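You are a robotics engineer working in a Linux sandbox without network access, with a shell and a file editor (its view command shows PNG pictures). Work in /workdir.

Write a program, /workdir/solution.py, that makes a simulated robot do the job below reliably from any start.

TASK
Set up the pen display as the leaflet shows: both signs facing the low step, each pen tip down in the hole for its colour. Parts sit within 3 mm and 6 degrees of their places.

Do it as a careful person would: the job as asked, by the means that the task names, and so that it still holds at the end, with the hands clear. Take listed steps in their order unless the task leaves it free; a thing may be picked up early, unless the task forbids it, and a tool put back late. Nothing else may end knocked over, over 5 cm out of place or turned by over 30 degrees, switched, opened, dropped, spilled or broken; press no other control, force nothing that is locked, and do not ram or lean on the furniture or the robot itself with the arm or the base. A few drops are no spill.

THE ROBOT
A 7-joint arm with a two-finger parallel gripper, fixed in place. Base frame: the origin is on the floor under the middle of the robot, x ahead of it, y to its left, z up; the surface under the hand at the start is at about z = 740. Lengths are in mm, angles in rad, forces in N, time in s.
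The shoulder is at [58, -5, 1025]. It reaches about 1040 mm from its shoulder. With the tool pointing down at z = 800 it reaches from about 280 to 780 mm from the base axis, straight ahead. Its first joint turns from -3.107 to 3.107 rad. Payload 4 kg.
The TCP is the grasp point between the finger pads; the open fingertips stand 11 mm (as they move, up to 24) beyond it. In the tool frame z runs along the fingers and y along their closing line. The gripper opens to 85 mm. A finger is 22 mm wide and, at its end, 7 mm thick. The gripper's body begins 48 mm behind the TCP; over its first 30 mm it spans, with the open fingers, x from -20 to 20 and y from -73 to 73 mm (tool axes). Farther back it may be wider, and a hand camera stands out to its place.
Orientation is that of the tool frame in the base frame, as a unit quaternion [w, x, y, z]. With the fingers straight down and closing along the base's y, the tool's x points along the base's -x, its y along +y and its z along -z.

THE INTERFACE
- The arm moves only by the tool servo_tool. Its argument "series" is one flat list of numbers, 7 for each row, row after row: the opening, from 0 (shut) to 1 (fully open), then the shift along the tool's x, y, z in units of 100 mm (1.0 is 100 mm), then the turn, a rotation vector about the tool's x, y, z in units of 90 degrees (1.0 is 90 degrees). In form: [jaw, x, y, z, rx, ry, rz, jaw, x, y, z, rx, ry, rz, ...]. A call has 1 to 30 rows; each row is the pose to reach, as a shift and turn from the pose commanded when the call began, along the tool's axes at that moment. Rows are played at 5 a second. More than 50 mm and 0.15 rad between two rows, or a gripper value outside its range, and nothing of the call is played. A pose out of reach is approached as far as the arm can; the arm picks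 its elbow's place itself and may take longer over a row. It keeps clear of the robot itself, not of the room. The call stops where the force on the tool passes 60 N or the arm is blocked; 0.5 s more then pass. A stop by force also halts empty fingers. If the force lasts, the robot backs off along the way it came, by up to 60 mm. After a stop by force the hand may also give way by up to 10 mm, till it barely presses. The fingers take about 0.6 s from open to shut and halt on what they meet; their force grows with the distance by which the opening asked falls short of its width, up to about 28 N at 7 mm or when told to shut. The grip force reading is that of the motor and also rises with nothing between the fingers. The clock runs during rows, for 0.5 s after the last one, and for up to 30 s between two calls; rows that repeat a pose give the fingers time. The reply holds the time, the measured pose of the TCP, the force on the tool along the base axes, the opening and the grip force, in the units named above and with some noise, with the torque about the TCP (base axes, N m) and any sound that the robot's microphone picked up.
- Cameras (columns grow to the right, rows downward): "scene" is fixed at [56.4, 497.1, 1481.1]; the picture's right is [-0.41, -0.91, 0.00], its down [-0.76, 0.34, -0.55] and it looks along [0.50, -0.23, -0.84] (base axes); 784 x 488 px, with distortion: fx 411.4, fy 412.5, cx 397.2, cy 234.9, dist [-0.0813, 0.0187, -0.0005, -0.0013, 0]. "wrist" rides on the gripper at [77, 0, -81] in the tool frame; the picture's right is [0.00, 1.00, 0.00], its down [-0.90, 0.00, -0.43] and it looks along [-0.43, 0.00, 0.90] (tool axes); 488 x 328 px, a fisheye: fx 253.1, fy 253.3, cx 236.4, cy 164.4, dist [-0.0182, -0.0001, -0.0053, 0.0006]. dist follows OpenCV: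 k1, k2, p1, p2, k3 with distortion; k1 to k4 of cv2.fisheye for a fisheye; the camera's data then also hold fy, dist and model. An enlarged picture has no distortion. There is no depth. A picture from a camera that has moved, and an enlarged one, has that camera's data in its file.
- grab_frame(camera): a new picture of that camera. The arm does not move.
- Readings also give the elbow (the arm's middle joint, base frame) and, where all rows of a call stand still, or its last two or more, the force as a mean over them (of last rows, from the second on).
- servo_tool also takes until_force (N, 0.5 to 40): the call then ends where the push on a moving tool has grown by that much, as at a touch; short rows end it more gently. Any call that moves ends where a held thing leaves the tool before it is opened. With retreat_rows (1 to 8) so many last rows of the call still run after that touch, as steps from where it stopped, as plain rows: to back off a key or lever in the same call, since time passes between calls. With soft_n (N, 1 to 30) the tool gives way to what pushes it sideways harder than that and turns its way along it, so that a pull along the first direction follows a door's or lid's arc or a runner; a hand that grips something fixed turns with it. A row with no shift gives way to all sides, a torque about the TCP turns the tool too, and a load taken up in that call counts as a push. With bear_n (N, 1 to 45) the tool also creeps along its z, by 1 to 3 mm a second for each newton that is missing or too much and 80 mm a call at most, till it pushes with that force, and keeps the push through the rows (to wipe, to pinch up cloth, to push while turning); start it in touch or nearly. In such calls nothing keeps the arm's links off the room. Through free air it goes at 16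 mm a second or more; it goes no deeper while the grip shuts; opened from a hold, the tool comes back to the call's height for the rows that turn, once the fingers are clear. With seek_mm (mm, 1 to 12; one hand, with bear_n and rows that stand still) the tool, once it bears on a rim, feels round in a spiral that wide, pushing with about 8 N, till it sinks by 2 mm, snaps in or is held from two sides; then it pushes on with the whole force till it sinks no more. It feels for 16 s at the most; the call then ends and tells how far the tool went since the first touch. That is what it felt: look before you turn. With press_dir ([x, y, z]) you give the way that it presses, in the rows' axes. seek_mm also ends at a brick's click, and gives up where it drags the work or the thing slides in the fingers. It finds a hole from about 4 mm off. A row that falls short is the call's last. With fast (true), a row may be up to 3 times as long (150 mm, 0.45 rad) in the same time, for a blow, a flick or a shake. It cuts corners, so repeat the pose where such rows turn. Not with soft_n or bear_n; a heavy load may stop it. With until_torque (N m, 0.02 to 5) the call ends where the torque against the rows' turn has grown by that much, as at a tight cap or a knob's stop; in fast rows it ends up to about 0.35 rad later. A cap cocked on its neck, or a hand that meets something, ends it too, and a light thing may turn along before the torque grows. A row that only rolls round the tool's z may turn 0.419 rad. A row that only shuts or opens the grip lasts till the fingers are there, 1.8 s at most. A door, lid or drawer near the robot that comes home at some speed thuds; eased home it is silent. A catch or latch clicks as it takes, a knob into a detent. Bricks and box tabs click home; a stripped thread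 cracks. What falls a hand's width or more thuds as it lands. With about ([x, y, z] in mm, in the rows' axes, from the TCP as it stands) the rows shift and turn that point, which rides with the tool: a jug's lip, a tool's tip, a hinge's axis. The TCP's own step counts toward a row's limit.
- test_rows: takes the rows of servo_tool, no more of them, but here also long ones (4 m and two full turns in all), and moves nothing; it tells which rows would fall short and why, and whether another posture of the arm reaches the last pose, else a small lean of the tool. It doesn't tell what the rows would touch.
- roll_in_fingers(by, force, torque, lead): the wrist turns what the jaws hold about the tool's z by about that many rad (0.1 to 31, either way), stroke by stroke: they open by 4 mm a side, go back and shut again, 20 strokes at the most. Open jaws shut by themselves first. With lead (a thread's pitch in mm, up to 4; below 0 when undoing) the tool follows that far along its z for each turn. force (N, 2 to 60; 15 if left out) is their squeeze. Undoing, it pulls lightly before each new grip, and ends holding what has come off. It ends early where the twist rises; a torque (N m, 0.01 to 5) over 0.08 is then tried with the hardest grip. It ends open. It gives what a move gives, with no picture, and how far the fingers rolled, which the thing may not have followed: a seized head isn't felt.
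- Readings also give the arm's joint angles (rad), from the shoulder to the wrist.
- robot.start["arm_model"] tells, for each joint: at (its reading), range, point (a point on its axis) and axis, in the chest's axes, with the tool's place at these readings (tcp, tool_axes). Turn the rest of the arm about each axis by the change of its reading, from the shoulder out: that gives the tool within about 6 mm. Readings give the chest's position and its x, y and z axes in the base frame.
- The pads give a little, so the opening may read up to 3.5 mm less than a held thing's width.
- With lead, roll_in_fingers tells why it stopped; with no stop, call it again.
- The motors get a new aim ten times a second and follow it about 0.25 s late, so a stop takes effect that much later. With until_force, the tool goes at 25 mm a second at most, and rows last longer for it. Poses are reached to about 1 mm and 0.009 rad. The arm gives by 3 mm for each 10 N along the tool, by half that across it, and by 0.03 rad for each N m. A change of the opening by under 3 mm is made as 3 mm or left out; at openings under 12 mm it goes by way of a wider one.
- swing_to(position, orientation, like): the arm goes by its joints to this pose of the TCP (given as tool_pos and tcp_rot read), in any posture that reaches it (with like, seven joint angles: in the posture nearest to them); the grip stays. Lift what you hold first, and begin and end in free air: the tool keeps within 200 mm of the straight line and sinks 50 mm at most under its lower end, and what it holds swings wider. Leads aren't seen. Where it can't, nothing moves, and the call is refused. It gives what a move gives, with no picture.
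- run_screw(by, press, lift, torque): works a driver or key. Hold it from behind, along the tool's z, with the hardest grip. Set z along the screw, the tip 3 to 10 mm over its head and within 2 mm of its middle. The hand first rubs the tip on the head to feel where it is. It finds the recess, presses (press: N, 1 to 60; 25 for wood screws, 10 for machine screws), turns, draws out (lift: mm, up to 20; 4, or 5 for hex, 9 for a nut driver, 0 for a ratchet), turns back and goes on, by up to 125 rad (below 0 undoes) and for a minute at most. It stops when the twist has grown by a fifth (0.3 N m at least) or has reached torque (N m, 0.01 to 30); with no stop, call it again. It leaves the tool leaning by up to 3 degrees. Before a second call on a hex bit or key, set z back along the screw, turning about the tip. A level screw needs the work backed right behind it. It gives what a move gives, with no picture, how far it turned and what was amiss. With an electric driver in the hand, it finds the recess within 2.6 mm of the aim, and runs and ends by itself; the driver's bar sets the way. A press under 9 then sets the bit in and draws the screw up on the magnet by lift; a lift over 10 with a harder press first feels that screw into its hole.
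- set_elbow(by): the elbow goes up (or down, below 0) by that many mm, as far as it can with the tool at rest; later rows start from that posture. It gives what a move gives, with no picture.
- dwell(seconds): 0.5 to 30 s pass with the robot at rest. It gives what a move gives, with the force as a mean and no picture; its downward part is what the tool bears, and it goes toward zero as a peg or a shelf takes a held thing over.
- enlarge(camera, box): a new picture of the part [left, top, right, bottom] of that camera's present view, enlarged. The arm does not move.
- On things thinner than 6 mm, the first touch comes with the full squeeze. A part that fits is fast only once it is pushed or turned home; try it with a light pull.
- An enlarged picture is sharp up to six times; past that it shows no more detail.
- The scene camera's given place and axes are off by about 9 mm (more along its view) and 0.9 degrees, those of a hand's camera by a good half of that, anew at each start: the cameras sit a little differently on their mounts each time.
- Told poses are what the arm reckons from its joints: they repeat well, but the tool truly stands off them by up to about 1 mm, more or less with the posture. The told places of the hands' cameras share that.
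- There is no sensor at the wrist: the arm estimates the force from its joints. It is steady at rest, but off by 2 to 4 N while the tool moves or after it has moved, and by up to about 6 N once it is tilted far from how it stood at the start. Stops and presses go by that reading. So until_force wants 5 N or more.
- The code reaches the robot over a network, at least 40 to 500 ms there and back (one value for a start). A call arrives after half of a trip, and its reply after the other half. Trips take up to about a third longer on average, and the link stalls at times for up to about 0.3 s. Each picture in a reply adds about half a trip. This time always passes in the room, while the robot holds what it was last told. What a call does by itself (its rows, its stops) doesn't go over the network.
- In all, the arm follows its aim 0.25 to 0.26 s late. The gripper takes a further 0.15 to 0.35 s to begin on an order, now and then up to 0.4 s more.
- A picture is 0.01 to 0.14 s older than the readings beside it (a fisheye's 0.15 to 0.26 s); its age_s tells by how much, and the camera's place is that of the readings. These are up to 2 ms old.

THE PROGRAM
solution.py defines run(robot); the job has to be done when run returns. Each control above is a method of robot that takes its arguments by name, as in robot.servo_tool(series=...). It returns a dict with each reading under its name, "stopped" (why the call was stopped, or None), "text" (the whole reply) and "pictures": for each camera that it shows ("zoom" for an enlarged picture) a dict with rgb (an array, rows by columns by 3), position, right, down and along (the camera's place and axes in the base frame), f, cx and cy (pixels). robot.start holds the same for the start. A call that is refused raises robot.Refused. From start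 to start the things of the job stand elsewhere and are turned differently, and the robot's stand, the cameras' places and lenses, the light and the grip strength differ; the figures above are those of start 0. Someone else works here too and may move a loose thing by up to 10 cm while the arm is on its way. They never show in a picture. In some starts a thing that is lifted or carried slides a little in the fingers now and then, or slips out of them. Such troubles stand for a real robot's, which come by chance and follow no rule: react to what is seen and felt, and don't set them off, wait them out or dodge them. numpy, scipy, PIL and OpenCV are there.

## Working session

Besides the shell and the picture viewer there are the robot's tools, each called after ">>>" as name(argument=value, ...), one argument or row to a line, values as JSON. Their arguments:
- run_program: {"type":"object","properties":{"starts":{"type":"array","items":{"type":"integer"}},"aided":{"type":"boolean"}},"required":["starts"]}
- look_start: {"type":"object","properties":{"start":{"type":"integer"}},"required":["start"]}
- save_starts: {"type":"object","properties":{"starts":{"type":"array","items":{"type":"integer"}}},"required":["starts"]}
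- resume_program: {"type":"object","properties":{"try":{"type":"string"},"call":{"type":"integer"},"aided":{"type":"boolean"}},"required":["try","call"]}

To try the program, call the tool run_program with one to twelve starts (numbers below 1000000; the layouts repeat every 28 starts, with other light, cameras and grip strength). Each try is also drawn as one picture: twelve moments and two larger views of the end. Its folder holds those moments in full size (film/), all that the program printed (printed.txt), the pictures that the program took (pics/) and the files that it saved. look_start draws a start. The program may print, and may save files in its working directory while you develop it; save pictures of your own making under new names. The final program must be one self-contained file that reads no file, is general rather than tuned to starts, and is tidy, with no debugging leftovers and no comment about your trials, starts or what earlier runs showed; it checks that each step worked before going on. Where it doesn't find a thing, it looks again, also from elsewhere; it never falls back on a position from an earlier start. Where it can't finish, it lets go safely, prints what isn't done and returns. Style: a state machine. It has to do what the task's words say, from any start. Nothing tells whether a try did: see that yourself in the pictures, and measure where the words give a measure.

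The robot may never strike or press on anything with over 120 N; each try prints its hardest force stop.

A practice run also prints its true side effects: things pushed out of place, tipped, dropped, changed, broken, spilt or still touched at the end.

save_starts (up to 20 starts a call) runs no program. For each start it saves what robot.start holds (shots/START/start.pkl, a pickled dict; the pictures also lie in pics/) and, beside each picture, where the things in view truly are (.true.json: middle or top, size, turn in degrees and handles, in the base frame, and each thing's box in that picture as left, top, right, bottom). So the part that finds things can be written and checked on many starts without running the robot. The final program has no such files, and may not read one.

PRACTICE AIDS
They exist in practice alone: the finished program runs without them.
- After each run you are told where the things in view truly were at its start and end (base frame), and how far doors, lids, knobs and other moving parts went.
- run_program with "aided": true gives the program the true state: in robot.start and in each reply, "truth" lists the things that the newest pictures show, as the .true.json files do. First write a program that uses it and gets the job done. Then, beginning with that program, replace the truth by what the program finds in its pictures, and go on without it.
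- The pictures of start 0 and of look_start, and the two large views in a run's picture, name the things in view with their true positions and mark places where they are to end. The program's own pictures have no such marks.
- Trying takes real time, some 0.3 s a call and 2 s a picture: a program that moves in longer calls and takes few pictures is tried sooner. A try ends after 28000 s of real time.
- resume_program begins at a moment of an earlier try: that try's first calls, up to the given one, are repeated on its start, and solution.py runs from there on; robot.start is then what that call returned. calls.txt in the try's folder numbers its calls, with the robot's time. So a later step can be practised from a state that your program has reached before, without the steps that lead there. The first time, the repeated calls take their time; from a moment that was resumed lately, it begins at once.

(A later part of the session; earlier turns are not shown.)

```bash
cd /workdir/dev && ls -la && wc -l p*.py && cat mk.sh && cat hooks.py
```

```text
total 24060
drwxr-xr-x  2 agent agent    4096 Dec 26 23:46 .
drwxr-xr-x 16 agent agent    4096 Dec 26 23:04 ..
-rw-r--r--  1 agent agent 1502287 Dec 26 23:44 a.png
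-rw-r--r--  1 agent agent 3829271 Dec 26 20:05 b.png
-rw-r--r--  1 agent agent 3350545 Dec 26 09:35 c.png
-rw-r--r--  1 agent agent     606 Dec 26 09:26 cat.py
-rw-r--r--  1 agent agent     286 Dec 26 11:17 dbg.py
-rw-r--r--  1 agent agent     705 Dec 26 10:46 downs.py
-rw-r--r--  1 agent agent     115 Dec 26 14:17 ed.py
-rw-r--r--  1 agent agent     407 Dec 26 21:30 faults.txt
-rw-r--r--  1 agent agent    1124 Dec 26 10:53 held_data.py
-rw-r--r--  1 agent agent    5043 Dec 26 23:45 hooks.py
-rw-r--r--  1 agent agent     879 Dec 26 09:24 lay.py
-rwxr-xr-x  1 agent agent     197 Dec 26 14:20 lg.sh
-rw-r--r--  1 agent agent    2580 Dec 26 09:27 lib0.py
-rw-r--r--  1 agent agent 3391043 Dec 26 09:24 m0.png
-rw-r--r--  1 agent agent 3348422 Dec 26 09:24 m12.png
-rw-r--r--  1 agent agent 3352657 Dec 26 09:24 m18.png
-rw-r--r--  1 agent agent 2366157 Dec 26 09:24 m24.png
-rw-r--r--  1 agent agent 3200867 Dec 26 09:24 m6.png
-rwxr-xr-x  1 agent agent     275 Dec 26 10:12 mk.sh
-rw-r--r--  1 agent agent       7 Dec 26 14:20 mode.txt
-rw-r--r--  1 agent agent     758 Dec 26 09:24 mont.py
-rw-r--r--  1 agent agent    4367 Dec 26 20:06 off.py
-rw-r--r--  1 agent agent    9176 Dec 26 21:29 p1_geom.py
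-rw-r--r--  1 agent agent   13314 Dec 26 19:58 p2_vision.py
-rw-r--r--  1 agent agent   10708 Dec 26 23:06 p3_arm.py
-rw-r--r--  1 agent agent   16865 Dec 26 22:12 p4_world.py
-rw-r--r--  1 agent agent   12826 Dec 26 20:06 p5_look.py
-rw-r--r--  1 agent agent   10559 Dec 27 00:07 p6_move.py
-rw-r--r--  1 agent agent   28542 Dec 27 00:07 p7_job.py
-rw-r--r--  1 agent agent    2043 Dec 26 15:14 pen_test.py
-rw-r--r--  1 agent agent    1595 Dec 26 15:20 plan_test.py
-rw-r--r--  1 agent agent     989 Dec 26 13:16 rec_test.py
-rw-r--r--  1 agent agent    1757 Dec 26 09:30 rect.py
-rw-r--r--  1 agent agent      53 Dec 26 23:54 resume.txt
-rw-r--r--  1 agent agent    1018 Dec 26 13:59 sheet.py
-rw-r--r--  1 agent agent    1172 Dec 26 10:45 summ.py
-rw-r--r--  1 agent agent     958 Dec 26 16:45 t.py
-rw-r--r--  1 agent agent    1021 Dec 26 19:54 t1.py
-rw-r--r--  1 agent agent     832 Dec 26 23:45 t10.py
-rw-r--r--  1 agent agent    1074 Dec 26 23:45 t11.py
-rw-r--r--  1 agent agent    1601 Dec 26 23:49 t12.py
-rw-r--r--  1 agent agent     336 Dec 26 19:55 t2.py
-rw-r--r--  1 agent agent     838 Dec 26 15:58 t2b.py
-rw-r--r--  1 agent agent    2037 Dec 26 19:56 t3.py
-rw-r--r--  1 agent agent     801 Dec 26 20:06 t4.py
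-rw-r--r--  1 agent agent     696 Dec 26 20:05 t5.py
-rw-r--r--  1 agent agent     305 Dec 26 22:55 t6.py
-rw-r--r--  1 agent agent     726 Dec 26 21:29 t7.py
-rw-r--r--  1 agent agent    1457 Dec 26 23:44 t8.py
-rw-r--r--  1 agent agent     277 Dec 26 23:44 t9.py
-rw-r--r--  1 agent agent    1558 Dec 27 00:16 x_run.py
   234 p1_geom.py
   258 p2_vision.py
   217 p3_arm.py
   321 p4_world.py
   228 p5_look.py
   196 p6_move.py
   559 p7_job.py
    34 pen_test.py
    29 plan_test.py
  2076 total
#!/bin/bash
# mk.sh        -> development build (with log lines);  mk.sh final -> clean build
cd /workdir/dev
if [ "$1" = final ]; then cat p[0-9]_*.py | grep -v '#dbg' > ../solution.py
else cat p[0-9]_*.py dbg.py $1 > ../solution.py; fi
python3 -m py_compile ../solution.py
MODE = open("/workdir/dev/mode.txt").read().split() or [""]
START = int(os.getcwd().split("start")[-1])
RNG = np.random.default_rng(START)
FAULTS = {}
if MODE[0] == "faults":
    FAULTS = eval(open("/workdir/dev/faults.txt").read()).get(START, {})
def true_name(p):
    return {"left side": "stepped side", "right side": "stepped side", "riser": "riser block", "low rail": "pen rail", "high rail": "pen rail"}.get(p.name, p.name.replace(" pen", " click pen"))
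def truths(job):
    seen = {}
    for cam in ("scene", "wrist"):
        for t in job.robot.grab_frame(camera=cam).get("truth", []): seen[t["name"], tuple(t["centre"])] = t
    return list(seen.values())
def resume(job):
    return None
def let_slip(job, h, along=0.0):
    arm = job.arm; w = arm.width
    if along:
        goal = job.mover.above(job.hand_for(job.transfer.seat.sink + 8), 15, 25)
        rows = arm.through(job.mover.legs_to(goal)[0]); k = max(1, int(len(rows) * along))
        arm.play(rows[:k]); more = rows[k:k + 3] or [arm.aim]
    else:
        rows = arm.line(shift(0, 0, h) @ arm.aim, 30)
        more = arm.line(shift(0, 0, arm.headroom(arm.aim, h + 60)) @ arm.aim, 20, rows[-1])
        arm.play(rows)
    arm.jaw = (w + 4) / 85
    arm.play([arm.aim] * 2); job.part.lose()
    arm.play(more + more[-1:] * 2)
def hook(job, state):
    log(f"[{job.arm.reply['t']:.0f}]", state.__name__, job.part.name if job.part else "", "J", job.arm.joints.round(1))
    if state.__name__ == "carry" and job.part.name in FAULTS:
        f = FAULTS.pop(job.part.name)
        def slip():
            let_slip(job, *f)
            raise Trouble("injected slip")
        return slip
    if state.__name__ == "choose" and "until" in FAULTS and not [k for k in FAULTS if k != "until"] and all(p.done for p in job.world.parts if p.step <= FAULTS["until"]):
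        return job.park
def verdict(job):
    try:
        seen = truths(job)
        if not seen: return
        b = [t for t in seen if t["name"] == "resin base"][0]
        B = flat(*b["centre"][:2], 764, yaw_of(job.world.base.T)); out = []
        for p in job.world.parts:
            if "until" in FAULTS and p.step > FAULTS["until"]: continue
            want = apply(B @ p.seat.local, p.shape.middle)
            c = [t for t in seen if t["name"] == true_name(p)]
            if not c: out.append(p.name[:5] + "?"); continue
            t = min(c, key=lambda t: np.linalg.norm(t["centre"] - want)); d = np.linalg.norm(t["centre"] - want)
            if p in job.world.signs and abs(wrap(np.radians(t["yaw"] - b["yaw"]))) > 0.2: out.append(p.name + " BACKWARDS")
            if d > (3.3 if p.kind is PENS else 2.8) or min(t["tilt"], 180 - t["tilt"] if p.kind is RAILS else 999) > 5: out.append(f"{p.name} {d:.1f}mm {t['tilt']}deg")
        print("VERDICT", out or "ok", "t", round(job.arm.reply["t"]))
    except Exception as e:
        print("verdict failed", repr(e))

# ---- saving and restoring the job's state, for resume_program
def _shared(job, old=False):
    objs = [job.robot, job.arm, job.eyes, job.mover]
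    for k in (SIDES, RISERS, RAILS, PRICES, HEADERS, PENS): objs += [k, k.shape] + (k.grasps[:len(k.grasps) - 64] if old and k in SIGNS else k.grasps)
    return objs + [BASE, PEN_BOARD, PARTS_BOARD, BOARD]
def save_state(job, state):
    ids = {id(o): k for k, o in enumerate(_shared(job))}
    classes = {c: c.__name__ for c in (World, Holder, Part, Seat, Transfer, Grasp)}
    class P(pickle.Pickler):
        def persistent_id(self, o):
            if isinstance(o, type) and o in classes: return classes[o]
            return ids.get(id(o))
    d = {k: getattr(job, k) for k in ("world", "part", "transfer", "origin", "attempts", "troubles", "surveyed")}
    os.makedirs("states", exist_ok=True)
    with open(f"states/{job.arm.reply['t']:07.1f}_{state.__name__}.pkl", "wb") as f:
        P(f).dump((d, job.eyes.mount, job.eyes.told_mount, job.arm.jaw, job.arm.aim, (state.__name__, job.eyes.white)))
def load_state(job, file):
    objs = _shared(job, int(file.split("/runs/")[1][:3]) <= 34)
    class U(pickle.Unpickler):
        def persistent_load(self, k): return globals()[k] if isinstance(k, str) else objs[k]
    d, job.eyes.mount, job.eyes.told_mount, job.arm.jaw, job.arm.aim, name = U(open(file, "rb")).load()
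    name, job.eyes.white = name if isinstance(name, tuple) else (name, np.ones(3))
    job.__dict__.update(d); job.mover.world = job.world
    for p in job.world.parts: p.__dict__.setdefault("failed_grasps", []); p.__dict__.setdefault("drags", 0)
    return getattr(job, name)
def resume(job):
    if job.robot.start["t"] > 0.5: return load_state(job, open("/workdir/dev/resume.txt").read().strip())
_hook = hook
def hook(job, state):
    if state.__name__ in ("choose", "survey", "search", "locate", "take", "insert"): save_state(job, state)
    return _hook(job, state)
def run(robot):
    if robot.start["t"] > 0.5 and "wrist" not in robot.start.get("pictures", {}):
        robot.start["pictures"] = robot.grab_frame(camera="wrist")["pictures"]
    Job(robot).run()
```

```bash
cd /workdir/dev && cat p1_geom.py p2_vision.py
```

```text
"""Assembles the pen display: sides, riser, rails, signs and pens, in the leaflet's order.

Every part is found by fitting its edge model to pictures of the hand camera.
Lengths are in mm, angles in rad, poses are 4 x 4 matrices in the robot's base frame.
"""
from functools import lru_cache
from itertools import islice

import cv2
import numpy as np
from scipy.optimize import linear_sum_assignment
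from scipy.spatial.transform import Rotation

TABLE_Z = 740.0
UP = np.array([0.0, 0.0, 1.0])


# ---------------------------------------------------------------- poses

def pose(p=(0, 0, 0), turn=(0, 0, 0)):
    T = np.eye(4)
    T[:3, :3] = Rotation.from_rotvec(np.asarray(turn, float)).as_matrix()
    T[:3, 3] = p
    return T


def shift(x=0.0, y=0.0, z=0.0):
    return pose((x, y, z))


def flat(x, y, z, yaw):
    return pose((x, y, z), (0, 0, yaw))


def inv(T):
    out = np.eye(4)
    out[:3, :3] = T[:3, :3].T
    out[:3, 3] = -T[:3, :3].T @ T[:3, 3]
    return out


def apply(T, points):
    return np.asarray(points, float) @ T[:3, :3].T + T[:3, 3]


def twist(T):
    """A pose as six numbers: its shift and its rotation vector."""
    return np.r_[T[:3, 3], Rotation.from_matrix(T[:3, :3]).as_rotvec()]


def untwist(d):
    return pose(d[:3], d[3:])


def turn_about(point, turn):
    return shift(*point) @ pose(turn=turn) @ shift(*-np.asarray(point, float))


def yaw_of(T):
    return np.arctan2(T[1, 0], T[0, 0])


def wrap(angle):
    return (angle + np.pi) % (2 * np.pi) - np.pi


def angle_of(cosine):
    return np.arccos(min(max(cosine, -1.0), 1.0))


def unit(v):
    return v / (np.linalg.norm(v, axis=-1, keepdims=True) + 1e-12)


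def main_direction(points):
    """The heading along which the points spread most, seen from above."""
    along = np.linalg.svd(points[:, :2] - points[:, :2].mean(0), full_matrices=False)[2][0]
    return np.arctan2(along[1], along[0])


def apart(A, B):
    """The distance and the angle between two poses."""
    d = twist(inv(A) @ B)
    return np.linalg.norm(d[:3]), np.linalg.norm(d[3:])


def hand_down(p, yaw, lean=0.0):
    """Fingers down at p with the camera's side toward yaw; lean tips the wrist toward the camera's side."""
    return flat(*p, yaw) @ pose(turn=(0, lean, 0)) @ pose(turn=(np.pi, 0, 0))


# ---------------------------------------------------------------- shapes

class Shape:
    """Edges to look for and boxes that hide what is behind them."""

    def __init__(self, edges, boxes, spacing=2.5):
        self.boxes = np.array(boxes, float).reshape(-1, 2, 3)
        self.low, self.high = self.boxes[:, 0].min(0), self.boxes[:, 1].max(0)
        self.middle = (self.low + self.high) / 2
        self.edges, points, tangents = edges, [], []
        for a, b in np.array(edges, float):
            length = np.linalg.norm(b - a)
            n = max(3 if length > 3.5 else 1, int(length / spacing))
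            along = 0.5 + (np.arange(n) - (n - 1) / 2) / n * max(0.6, 1 - 2 / length)
            points.append(a + along[:, None] * (b - a))
            tangents.append(np.tile((b - a) / length, (n, 1)))
        self.points, self.tangents = np.vstack(points), np.vstack(tangents)
        self.corners = np.array([[b[i, 0], b[j, 1], b[k, 2]] for b in self.boxes
                                 for i in (0, 1) for j in (0, 1) for k in (0, 1)])


def ray_hits(eye, points, boxes, margin):
    """Which rays from eye to the points pass through one of the boxes, grown by margin."""
    rays = points - eye
    rays = np.where(np.abs(rays) < 1e-9, 1e-9, rays)[:, None]
    a, b = (boxes[:, 0] - margin - eye) / rays, (boxes[:, 1] + margin - eye) / rays
    enter, leave = np.minimum(a, b).max(2), np.maximum(a, b).min(2)
    return ((enter < leave) & (enter < 1) & (leave > 0)).any(1)


def loop(points):
    return list(zip(points, points[1:] + points[:1]))


def rectangle(x, y, z, dx, dy):
    return loop([(x + i * dx / 2, y + j * dy / 2, z) for i, j in ((-1, -1), (1, -1), (1, 1), (-1, 1))])


def circle(x, y, z, diameter):
    """Short tangents all round a circle."""
    r, edges = diameter / 2, []
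    for a in np.arange(16) * np.pi / 8:
        c, s = np.cos(a), np.sin(a)
        edges.append(((x + r * c + s, y + r * s - c, z), (x + r * c - s, y + r * s + c, z)))
    return edges


def block(dx, dy, z0, z1, x=0.0, y=0.0):
    return [(x - dx / 2, y - dy / 2, z0), (x + dx / 2, y + dy / 2, z1)]


def block_edges(dx, dy, z0, z1, x=0.0, y=0.0):
    top, bottom = rectangle(x, y, z1, dx, dy), rectangle(x, y, z0, dx, dy)
    return top + bottom + [(a[0], b[0]) for a, b in zip(top, bottom)]


def plate_edges(profile, place, thickness):
    """Edges of a plate cut to a profile; place(u, v, w) gives the point at depth w."""
    faces = [[place(u, v, w) for u, v in profile] for w in (-thickness / 2, thickness / 2)]
    return loop(faces[0]) + loop(faces[1]) + list(zip(*faces))


def side_shape():
    profile = [(-40, -14), (40, -14), (40, 0), (68, 0), (68, 190), (61.4, 190), (59.4, 188), (59.4, 178),
               (54.6, 178), (54.6, 188), (52.6, 190), (46, 190), (46, 80), (32, 80), (32, 92), (16, 92), (16, 80),
               (2, 80), (2, 48), (-14, 48), (-14, 60), (-30, 60), (-30, 48), (-43, 48), (-43, 26), (-49.6, 26),
               (-51.6, 24), (-51.6, 14), (-56.4, 14), (-56.4, 24), (-58.4, 26), (-66, 26), (-66, 0), (-40, 0)]
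    spans = [(-40, 40, -14, 1), (-66, 68, 0, 14), (-66, -56.4, 0, 25), (-51.6, 68, 0, 25), (-43, 68, 0, 48),
             (-30, -14, 0, 60), (2, 68, 0, 80), (16, 32, 0, 92), (46, 68, 0, 178), (46, 54.6, 0, 189),
             (59.4, 68, 0, 189)]
    return Shape(plate_edges(profile, lambda u, v, w: (w, u, v), 6),
                 [[(-3, a, z0), (3, b, z1)] for a, b, z0, z1 in spans])


def sign_shape(height, notch):
    half = [(69.6, 0), (71.4, 1.8), (71.4, notch), (78.6, notch), (78.6, 1.8), (80.4, 0), (95, 0),
            (95, height - 4), (91, height)]
    profile = half + [(-u, v) for u, v in half[::-1]]
    return Shape(plate_edges(profile, lambda u, v, w: (u, w, v), 4),
                 [block(190, 4, notch, height - 4), block(182, 4, notch, height), block(142.8, 4, 0, height),
                  block(16.4, 4, 0, height - 4, x=86.8), block(16.4, 4, 0, height - 4, x=-86.8)])


def board(*fittings):
    blocks = [(230, 280, -18, 0), *fittings]
    return Shape([edge for sizes in blocks for edge in block_edges(*sizes)], [block(*sizes) for sizes in blocks], spacing=4)


def joined(pieces):
    """One shape made of several, each given with its shift. Pens only hide things in it."""
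    edges = [(np.add(a, at), np.add(b, at)) for shape, at in pieces if shape is not PEN for a, b in shape.edges]
    return Shape(edges, np.vstack([shape.boxes + at for shape, at in pieces]), spacing=4)


def holes(y, z, diameter):
    return [edge for x in (-40, 0, 40) for edge in circle(x, y, z, diameter)]


BASE = Shape(rectangle(0, 0, 0, 240, 160) + rectangle(-75, 0, 0, 6.5, 80.6) + rectangle(75, 0, 0, 6.5, 80.6)
             + rectangle(0, 24, 0, 120.8, 36.8) + holes(-22, 0, 10), [block(240, 160, -24, 0)])
SIDE = side_shape()
SIDE_STEPS = Shape([(a, b) for a, b in SIDE.edges if a[0] != b[0]], SIDE.boxes, spacing=1.2)
RISER = Shape(block_edges(120, 36, 0, 38) + holes(0, 38, 10), [block(120, 36, 0, 38)])
RAIL = Shape(block_edges(180, 36, 0, 8) + holes(0, 8, 13.5) + rectangle(-75, 0, 8, 7, 17) + rectangle(75, 0, 8, 7, 17),
             [block(180, 36, 0, 8)])
HEADER = sign_shape(50, 12)
PRICE = sign_shape(32, 10)
PEN = Shape(block_edges(11, 11, 0, 145), [block(7.7, 7.7, 14, 136), block(1, 1, 0, 145)])
PEN_COLOURED = (20, 134, 137, 137.1, 145), (5.5, 5.5, 4, 2.8, 2.5)
BOARD = board()
PARTS_BOARD = board((7, 100, 0, 8, -61, -80), (7, 100, 0, 8, 61, -80))
PEN_BOARD = board((160, 28, 0, 40, 0, -100), (160, 28, 0, 40, 0, -40))


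def finger_reach(width):
    """How far the fingertips stand beyond the TCP."""
    return 24.5 - 13 * (width / 85) ** 2


def hand_boxes(width):
    """Boxes round the hand in the tool frame, at this opening."""
    w, tip = width / 2, finger_reach(width)
    fingers = [(11, w, w + 9, tip - 8, tip), (11, w, w + 14, tip - 38, tip - 8),
               (19, max(w - 8, 1), min(w + 30, 73), tip - 55, tip - 38), (19, 1, min(w + 46, 73), -48, tip - 55)]
    boxes = [[(-x, min(s * a, s * b), z0), (x, max(s * a, s * b), z1)] for x, a, b, z0, z1 in fingers for s in (-1, 1)]
    links = [block(42, 2 * min(w + 53, 73), -58, -46), block(42, 2 * min(w + 62, 73), -85, -58)]
    return np.array(boxes + links + [block(76, 76, -300, -85), block(20, 36, -128, -85, x=-48)], float)


@lru_cache(maxsize=None)
def hand_points(width):
    """Points all over the hand and its cameras, in the tool frame."""
    cameras = [block(62, 30, -125, -80, x=69), block(34, 92, -175, -140, x=55)]
    return np.vstack([box_points(box) for box in list(hand_boxes(width)) + cameras])


def box_points(box, spacing=7.0):
    """Points on the faces of a box."""
    low, high = np.asarray(box, float)
    ticks = [np.linspace(a, b, 2 + int((b - a) / spacing)) for a, b in zip(low, high)]
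    points = np.stack(np.meshgrid(*ticks), -1).reshape(-1, 3)
    return points[((points == low) | (points == high)).any(1)]


# ---------------------------------------------------------------- vision

class View:
    """One picture with its lens. The camera stands at carrier @ mount."""

    def __init__(self, picture, carrier, mount, width=None):
        self.lens = picture
        self.rgb = np.asarray(picture["rgb"], np.float32)
        self.carrier, self.mount, self.width = carrier, mount, width
        self.soft = cv2.GaussianBlur(self.rgb, (0, 0), 0.8)
        self.valid = np.ones(self.rgb.shape[:2], np.uint8)
        if picture.get("model") == "fisheye":
            self.valid = (cv2.blur(self.rgb.max(2), (3, 3)) > 8).astype(np.uint8)
        self.valid = cv2.erode(self.valid, np.ones((7, 7), np.uint8), borderValue=0)
        self.corner = 0.5 if "model" in picture else 0.0
        self.fields = {}

    @property
    def camera(self):
        return self.carrier @ self.mount

    def project(self, points):
        """Pixels of points given in the camera's frame."""
        lens, x, y, z = self.lens, points[..., 0], points[..., 1], points[..., 2]
        k = lens.get("dist", (0, 0, 0, 0))
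        if lens.get("model") == "fisheye":
            r = np.hypot(x, y) + 1e-9
            t = np.minimum(np.arctan2(r, z), 1.4)
            t2 = t * t
            gain = t * (1 + t2 * (k[0] + t2 * (k[1] + t2 * (k[2] + t2 * k[3])))) / r
            x, y = x * gain, y * gain
        else:
            z = np.maximum(z, 1.0)
            x, y = x / z, y / z
            r2 = np.minimum(x * x + y * y, 3.0)
            gain = 1 + r2 * (k[0] + r2 * k[1])
            x, y = (x * gain + 2 * k[2] * x * y + k[3] * (r2 + 2 * x * x),
                    y * gain + 2 * k[3] * x * y + k[2] * (r2 + 2 * y * y))
        return np.stack([lens["cx"] + lens["f"] * x, lens["cy"] + lens.get("fy", lens["f"]) * y], -1) - self.corner

    def pixels(self, points):
        return self.project(apply(inv(self.camera), points))

    def inside(self, pixels):
        h, w = self.valid.shape
        return self.valid[np.clip(pixels[..., 1], 0, h - 1).astype(int), np.clip(pixels[..., 0], 0, w - 1).astype(int)] > 0

    def field(self, blur, hue=None):
        """The picture's edges, or its likeness to a hue, blurred."""
        if (blur, hue) not in self.fields:
            sharp = edge_field(self.soft) * self.valid[..., None] if hue is None else likeness(self.soft, hue) * self.valid
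            self.fields[blur, hue] = cv2.GaussianBlur(sharp, (0, 0), blur)
        return self.fields[blur, hue]

    def unhidden(self, points, others):
        """Which points are in the picture, with neither the hand nor one of the other solids in front."""
        free = self.inside(self.pixels(points))
        eye = self.camera[:3, 3]
        if self.width is not None:
            others = list(others) + [(hand_boxes(self.width)[:-2], self.carrier, 1.0)]
        for boxes, T, margin in others:
            back = inv(T)
            free[free] = ~ray_hits(apply(back, eye), apply(back, points[free]), boxes, margin)
        return free

    def top_down(self, z, centre, half, step):
        """The picture laid onto a level plane, and the points of that plane."""
        ticks = np.arange(-half, half + step / 2, step)
        x, y = np.meshgrid(centre[0] + ticks, centre[1] + ticks)
        points = np.stack([x, y, np.full_like(x, z)], -1)
        return lookup(self.soft, self.pixels(points)), points


def lookup(image, pixels):
    """Interpolated values of an image at an array of pixels."""
    flat_pixels = pixels.reshape(-1, 2).astype(np.float32)
    count = len(flat_pixels)
    padded = np.zeros((-(-max(count, 1) // 1024) * 1024, 2), np.float32)
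    padded[:count] = flat_pixels
    values = cv2.remap(image, padded.reshape(-1, 1024, 2), None, cv2.INTER_LINEAR, borderMode=cv2.BORDER_REPLICATE)
    return values.reshape(len(padded), -1)[:count].reshape(pixels.shape[:-1] + image.shape[2:])


def edge_field(image, floor=3.5):
    """Edge direction as a doubled angle; its length nears 1 on any clear edge."""
    gx = cv2.Sobel(image, cv2.CV_32F, 1, 0, scale=0.125)
    gy = cv2.Sobel(image, cv2.CV_32F, 0, 1, scale=0.125)
    xx, yy, xy = (gx * gx).sum(2), (gy * gy).sum(2), (gx * gy).sum(2)
    energy = xx + yy + 1e-6
    size = np.sqrt(energy)
    crest = size / (cv2.dilate(size, np.ones((5, 5), np.uint8)) + 1e-6)
    return np.stack([xx - yy, 2 * xy], -1) * (crest ** 2 / (energy + floor ** 2))[..., None]


def likeness(rgb, hue):
    """How well each colour agrees with a hue, from 0 to 1."""
    hues, saturation, value = cv2.cvtColor(rgb.reshape(-1, 1, 3) / 255, cv2.COLOR_RGB2HSV)[:, 0].T
    gap = (hues - hue + 180) % 360 - 180
    return (np.exp(-(gap / 20) ** 2) * np.clip((saturation - 0.1) / 0.3, 0, 1) * (value > 0.1)).reshape(rgb.shape[:-1])


def visible_edges(shape, T, view, others):
    """The shape's edge points, with their directions, that the view should show."""
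    eye = apply(inv(T), view.camera[:3, 3])
    points, tangents = shape.points, shape.tangents
    keep = np.linalg.norm(np.cross(unit(points - eye), tangents), axis=1) > 0.2
    keep &= ~ray_hits(eye, points, shape.boxes, -0.02)
    keep[keep] = view.unhidden(apply(T, points[keep]), others)
    return points[keep], tangents[keep]


def normals_in(view, to_camera, points, tangents):
    at = view.project(apply(to_camera, points))
    along = unit(view.project(apply(to_camera, points + 0.2 * tangents)) - at)
    return at, np.stack([-along[:, 1], along[:, 0]], -1)


def find_edges(view, at, normals, reach):
    """For each point, the distance along its normal to the likeliest edge within reach, and a weight for it."""
    steps = np.arange(-reach - 1.5, reach + 1.51, 0.5)
    along = np.stack([normals[:, 1], -normals[:, 0]], -1)
    line = at[:, None] + steps[None, :, None] * normals[:, None]
    profile = sum(lookup(view.soft, line + k * along[:, None]) for k in (-1.2, 0, 1.2)) / 3
    slope = np.linalg.norm(profile[:, 2:] - profile[:, :-2], axis=2)
    before, here, after = slope[:, :-2], slope[:, 1:-1], slope[:, 2:]
    places = steps[2:-2]
    merit = np.where((here >= before) & (here > after) & (here > 2.0), np.sqrt(here), 0) * np.exp(-(places / reach) ** 2)
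    rows, best = np.arange(len(at)), merit.argmax(1)
    before, here, after = before[rows, best], here[rows, best], after[rows, best]
    offset = places[best] + 0.25 * (before - after) / np.minimum(before - 2 * here + after, -1e-6)
    found = merit[rows, best] > 0
    return np.where(found, offset, 0), np.where(found, here ** 2 / (here ** 2 + 25), 0)


def edge_terms(shape, T, view, others, reach):
    """Edge distances in one view, their weights, and how they change with a twist of the shape."""
    points, tangents = visible_edges(shape, T, view, others)
    to_camera = inv(view.camera) @ T
    at, normals = normals_in(view, to_camera, points, tangents)
    offsets, weights = find_edges(view, at, normals, reach)
    gradient = np.stack([((view.project(apply(to_camera, points + 0.01 * axis)) - at) * normals).sum(1) / 0.01
                         for axis in np.eye(3)], -1)
    return offsets, weights, np.hstack([gradient, np.cross(points, gradient)]), points


class Fit:
    """A fitted pose and the share of the expected edge points that were found. It is blind if too few were in view."""

    def __init__(self, T, share, expected):
        self.T, self.share, self.count, self.blind = T, float(share), round(share * expected), expected < 35

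    def good(self, share=0.5, count=30):
        return self.share >= share and self.count >= count


def doubt(shifts, turns, frame=np.eye(4)):
    """Maps unit errors to twists of a shape that may shift and turn by so much along and about the frame's axes."""
    axes, spread = frame[:3, :3], np.zeros((6, 6))
    spread[:3, :3], spread[3:, 3:] = axes * shifts, axes * turns
    spread[:3, 3:] = np.cross(frame[:3, 3], spread[3:, 3:].T).T
    return spread


def refine(shape, T, views, others, spread, reaches=(4, 3, 2, 1.5, 1.5), prior=None):
    """Pulls the pose onto the edges. spread is the doubt about the prior pose."""
    prior = T if prior is None else prior
    stiffness = 4.0 * np.linalg.inv(spread @ spread.T)
    offsets = weights = np.zeros(0)
    for reach in reaches:
        terms = [edge_terms(shape, T, view, others, reach) for view in views]
        offsets, weights, slopes = (np.concatenate([t[k] for t in terms]) for k in range(3))
        step, drift = np.zeros(6), twist(inv(prior) @ T)
        for scale in (reach, reach / 2, reach / 3, reach / 3):
            w = weights / (1 + ((offsets - slopes @ step) / scale) ** 2) ** 2
            step = np.linalg.solve((slopes.T * w) @ slopes + stiffness, (slopes.T * w) @ offsets - stiffness @ drift)
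        offsets = offsets - slopes @ step
        T = T @ untwist(step)
    found = (np.abs(offsets) < 0.9) & (weights > 0.2)
    return Fit(T, found.mean() if len(found) else 0.0, len(found))


def scattered(view, T, twists, points):
    """The pixels of a shape's points at each of these twists from T."""
    to_camera = inv(view.camera) @ T
    turns = (to_camera[:3, :3] @ Rotation.from_rotvec(twists[:, 3:]).as_matrix()).transpose(0, 2, 1)
    return view.project(points @ turns + apply(to_camera, twists[:, :3])[:, None])


def edge_scores(shape, T, twists, view, others, blur):
    """How well the picture's edges agree with the shape at each of these twists from T."""
    points, tangents = visible_edges(shape, T, view, others)
    if len(points) < 8:
        return np.zeros(len(twists))
    stride = 1 + len(points) // 220
    points, tangents = points[::stride], tangents[::stride]
    at = scattered(view, T, twists, points)
    along = unit(scattered(view, T, twists, points + 0.2 * tangents) - at)
    field = lookup(view.field(blur), at)
    tx, ty = along[..., 0], along[..., 1]
    return (field[..., 0] * (ty * ty - tx * tx) - field[..., 1] * 2 * tx * ty).mean(1)


def best_twists(score, spread, tries, caution=0.0):
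    """Twists within the spread, best first by score(twists, blur). caution weighs against the larger ones."""
    rng, free = np.random.default_rng(0), spread.shape[1]
    cloud = rng.normal(size=(tries, free)) * rng.uniform(0.05, 1.3, (tries, 1))
    for blur, scatter in ((3.0, 0.2), (2.0, 0.07), (1.4, 0.025), (1.4, 0.0)):
        merit = score(cloud @ spread.T, blur)
        leaders = cloud[np.argsort(caution * abs(merit.max()) * np.linalg.norm(cloud, axis=1) - merit)[:40]]
        cloud = np.vstack([leaders, np.repeat(leaders, 15, 0) + rng.normal(size=(600, free)) * scatter])
    return leaders @ spread.T


def hunt(shape, T, views, others, spread, tries=1500):
    """The best fit among poses scattered round T by spread."""
    leaders = best_twists(lambda twists, blur: sum(edge_scores(shape, T, twists, view, others, blur) for view in views),
                          spread, tries)
    fits = [refine(shape, T @ untwist(d), views, others, spread, prior=T) for d in (np.zeros(6), leaders[0], leaders[20])]
    return max(fits, key=lambda fit: fit.share * np.sqrt(fit.count))


def sweep(shape, T, view, others, half, yaws, keep=4):
    """Likely poses of a shape that lies like T, anywhere within half of T and turned by one of the yaws.

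    Its edges along and across must both agree with the picture, so that one long line is not enough."""
    step = float(np.clip(np.linalg.norm(view.camera[:3, 3] - T[:3, 3]) / view.lens["f"], 1.0 + half / 300, 3.0))
    points, tangents = apply(T, shape.points) - T[:3, 3], shape.tangents @ T[:3, :3].T
    levels, counts = np.unique(np.round(points[np.abs(tangents[:, 2]) < 0.1, 2] + 0.01), return_counts=True)
    level = levels[np.argmax(counts + 0.01 * levels)]
    chosen = (np.abs(points[:, 2] - level) < 0.6) & (np.abs(tangents[:, 2]) < 0.1)
    points, angles = points[chosen, :2], np.arctan2(tangents[chosen, 1], tangents[chosen, 0]) + np.pi / 2
    across = (np.cos(2 * (angles - angles[0])) < 0).astype(int)
    radius = int(np.linalg.norm(points, axis=1).max() / step) + 2
    image, plane = view.top_down(T[2, 3] + level, T[:2, 3], half + radius * step, step)
    seen = view.unhidden(plane.reshape(-1, 3), others).reshape(plane.shape[:2])
    field = cv2.GaussianBlur(edge_field(image) * seen[..., None], (0, 0), 1.2).astype(np.float32)
    best, best_yaw = None, None
    for yaw in yaws:
        c, s = np.cos(yaw), np.sin(yaw)
        cells = np.round(points @ np.array([[c, s], [-s, c]]) / step).astype(int) + radius
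        stencils = np.zeros((2, 2 * radius + 1, 2 * radius + 1, 2), np.float32)
        np.add.at(stencils, (across, cells[:, 1], cells[:, 0]),
                  np.stack([np.cos(2 * (angles + yaw)), np.sin(2 * (angles + yaw))], -1))
        score = np.prod([np.maximum(cv2.matchTemplate(field, stencil, cv2.TM_CCORR), 0) for stencil in stencils], 0)
        if best is None:
            best, best_yaw = score, np.full(score.shape, yaw)
        best_yaw[score > best] = yaw
        best = np.maximum(best, score)
    poses = []
    for _ in range(keep):
        row, column = np.unravel_index(best.argmax(), best.shape)
        found = flat(0, 0, 0, best_yaw[row, column]) @ T
        found[:3, 3] = [*plane[row + radius, column + radius, :2], T[2, 3]]
        poses.append(found)
        cv2.circle(best, (int(column), int(row)), int(12 / step), -1e9, -1)
    return poses
```

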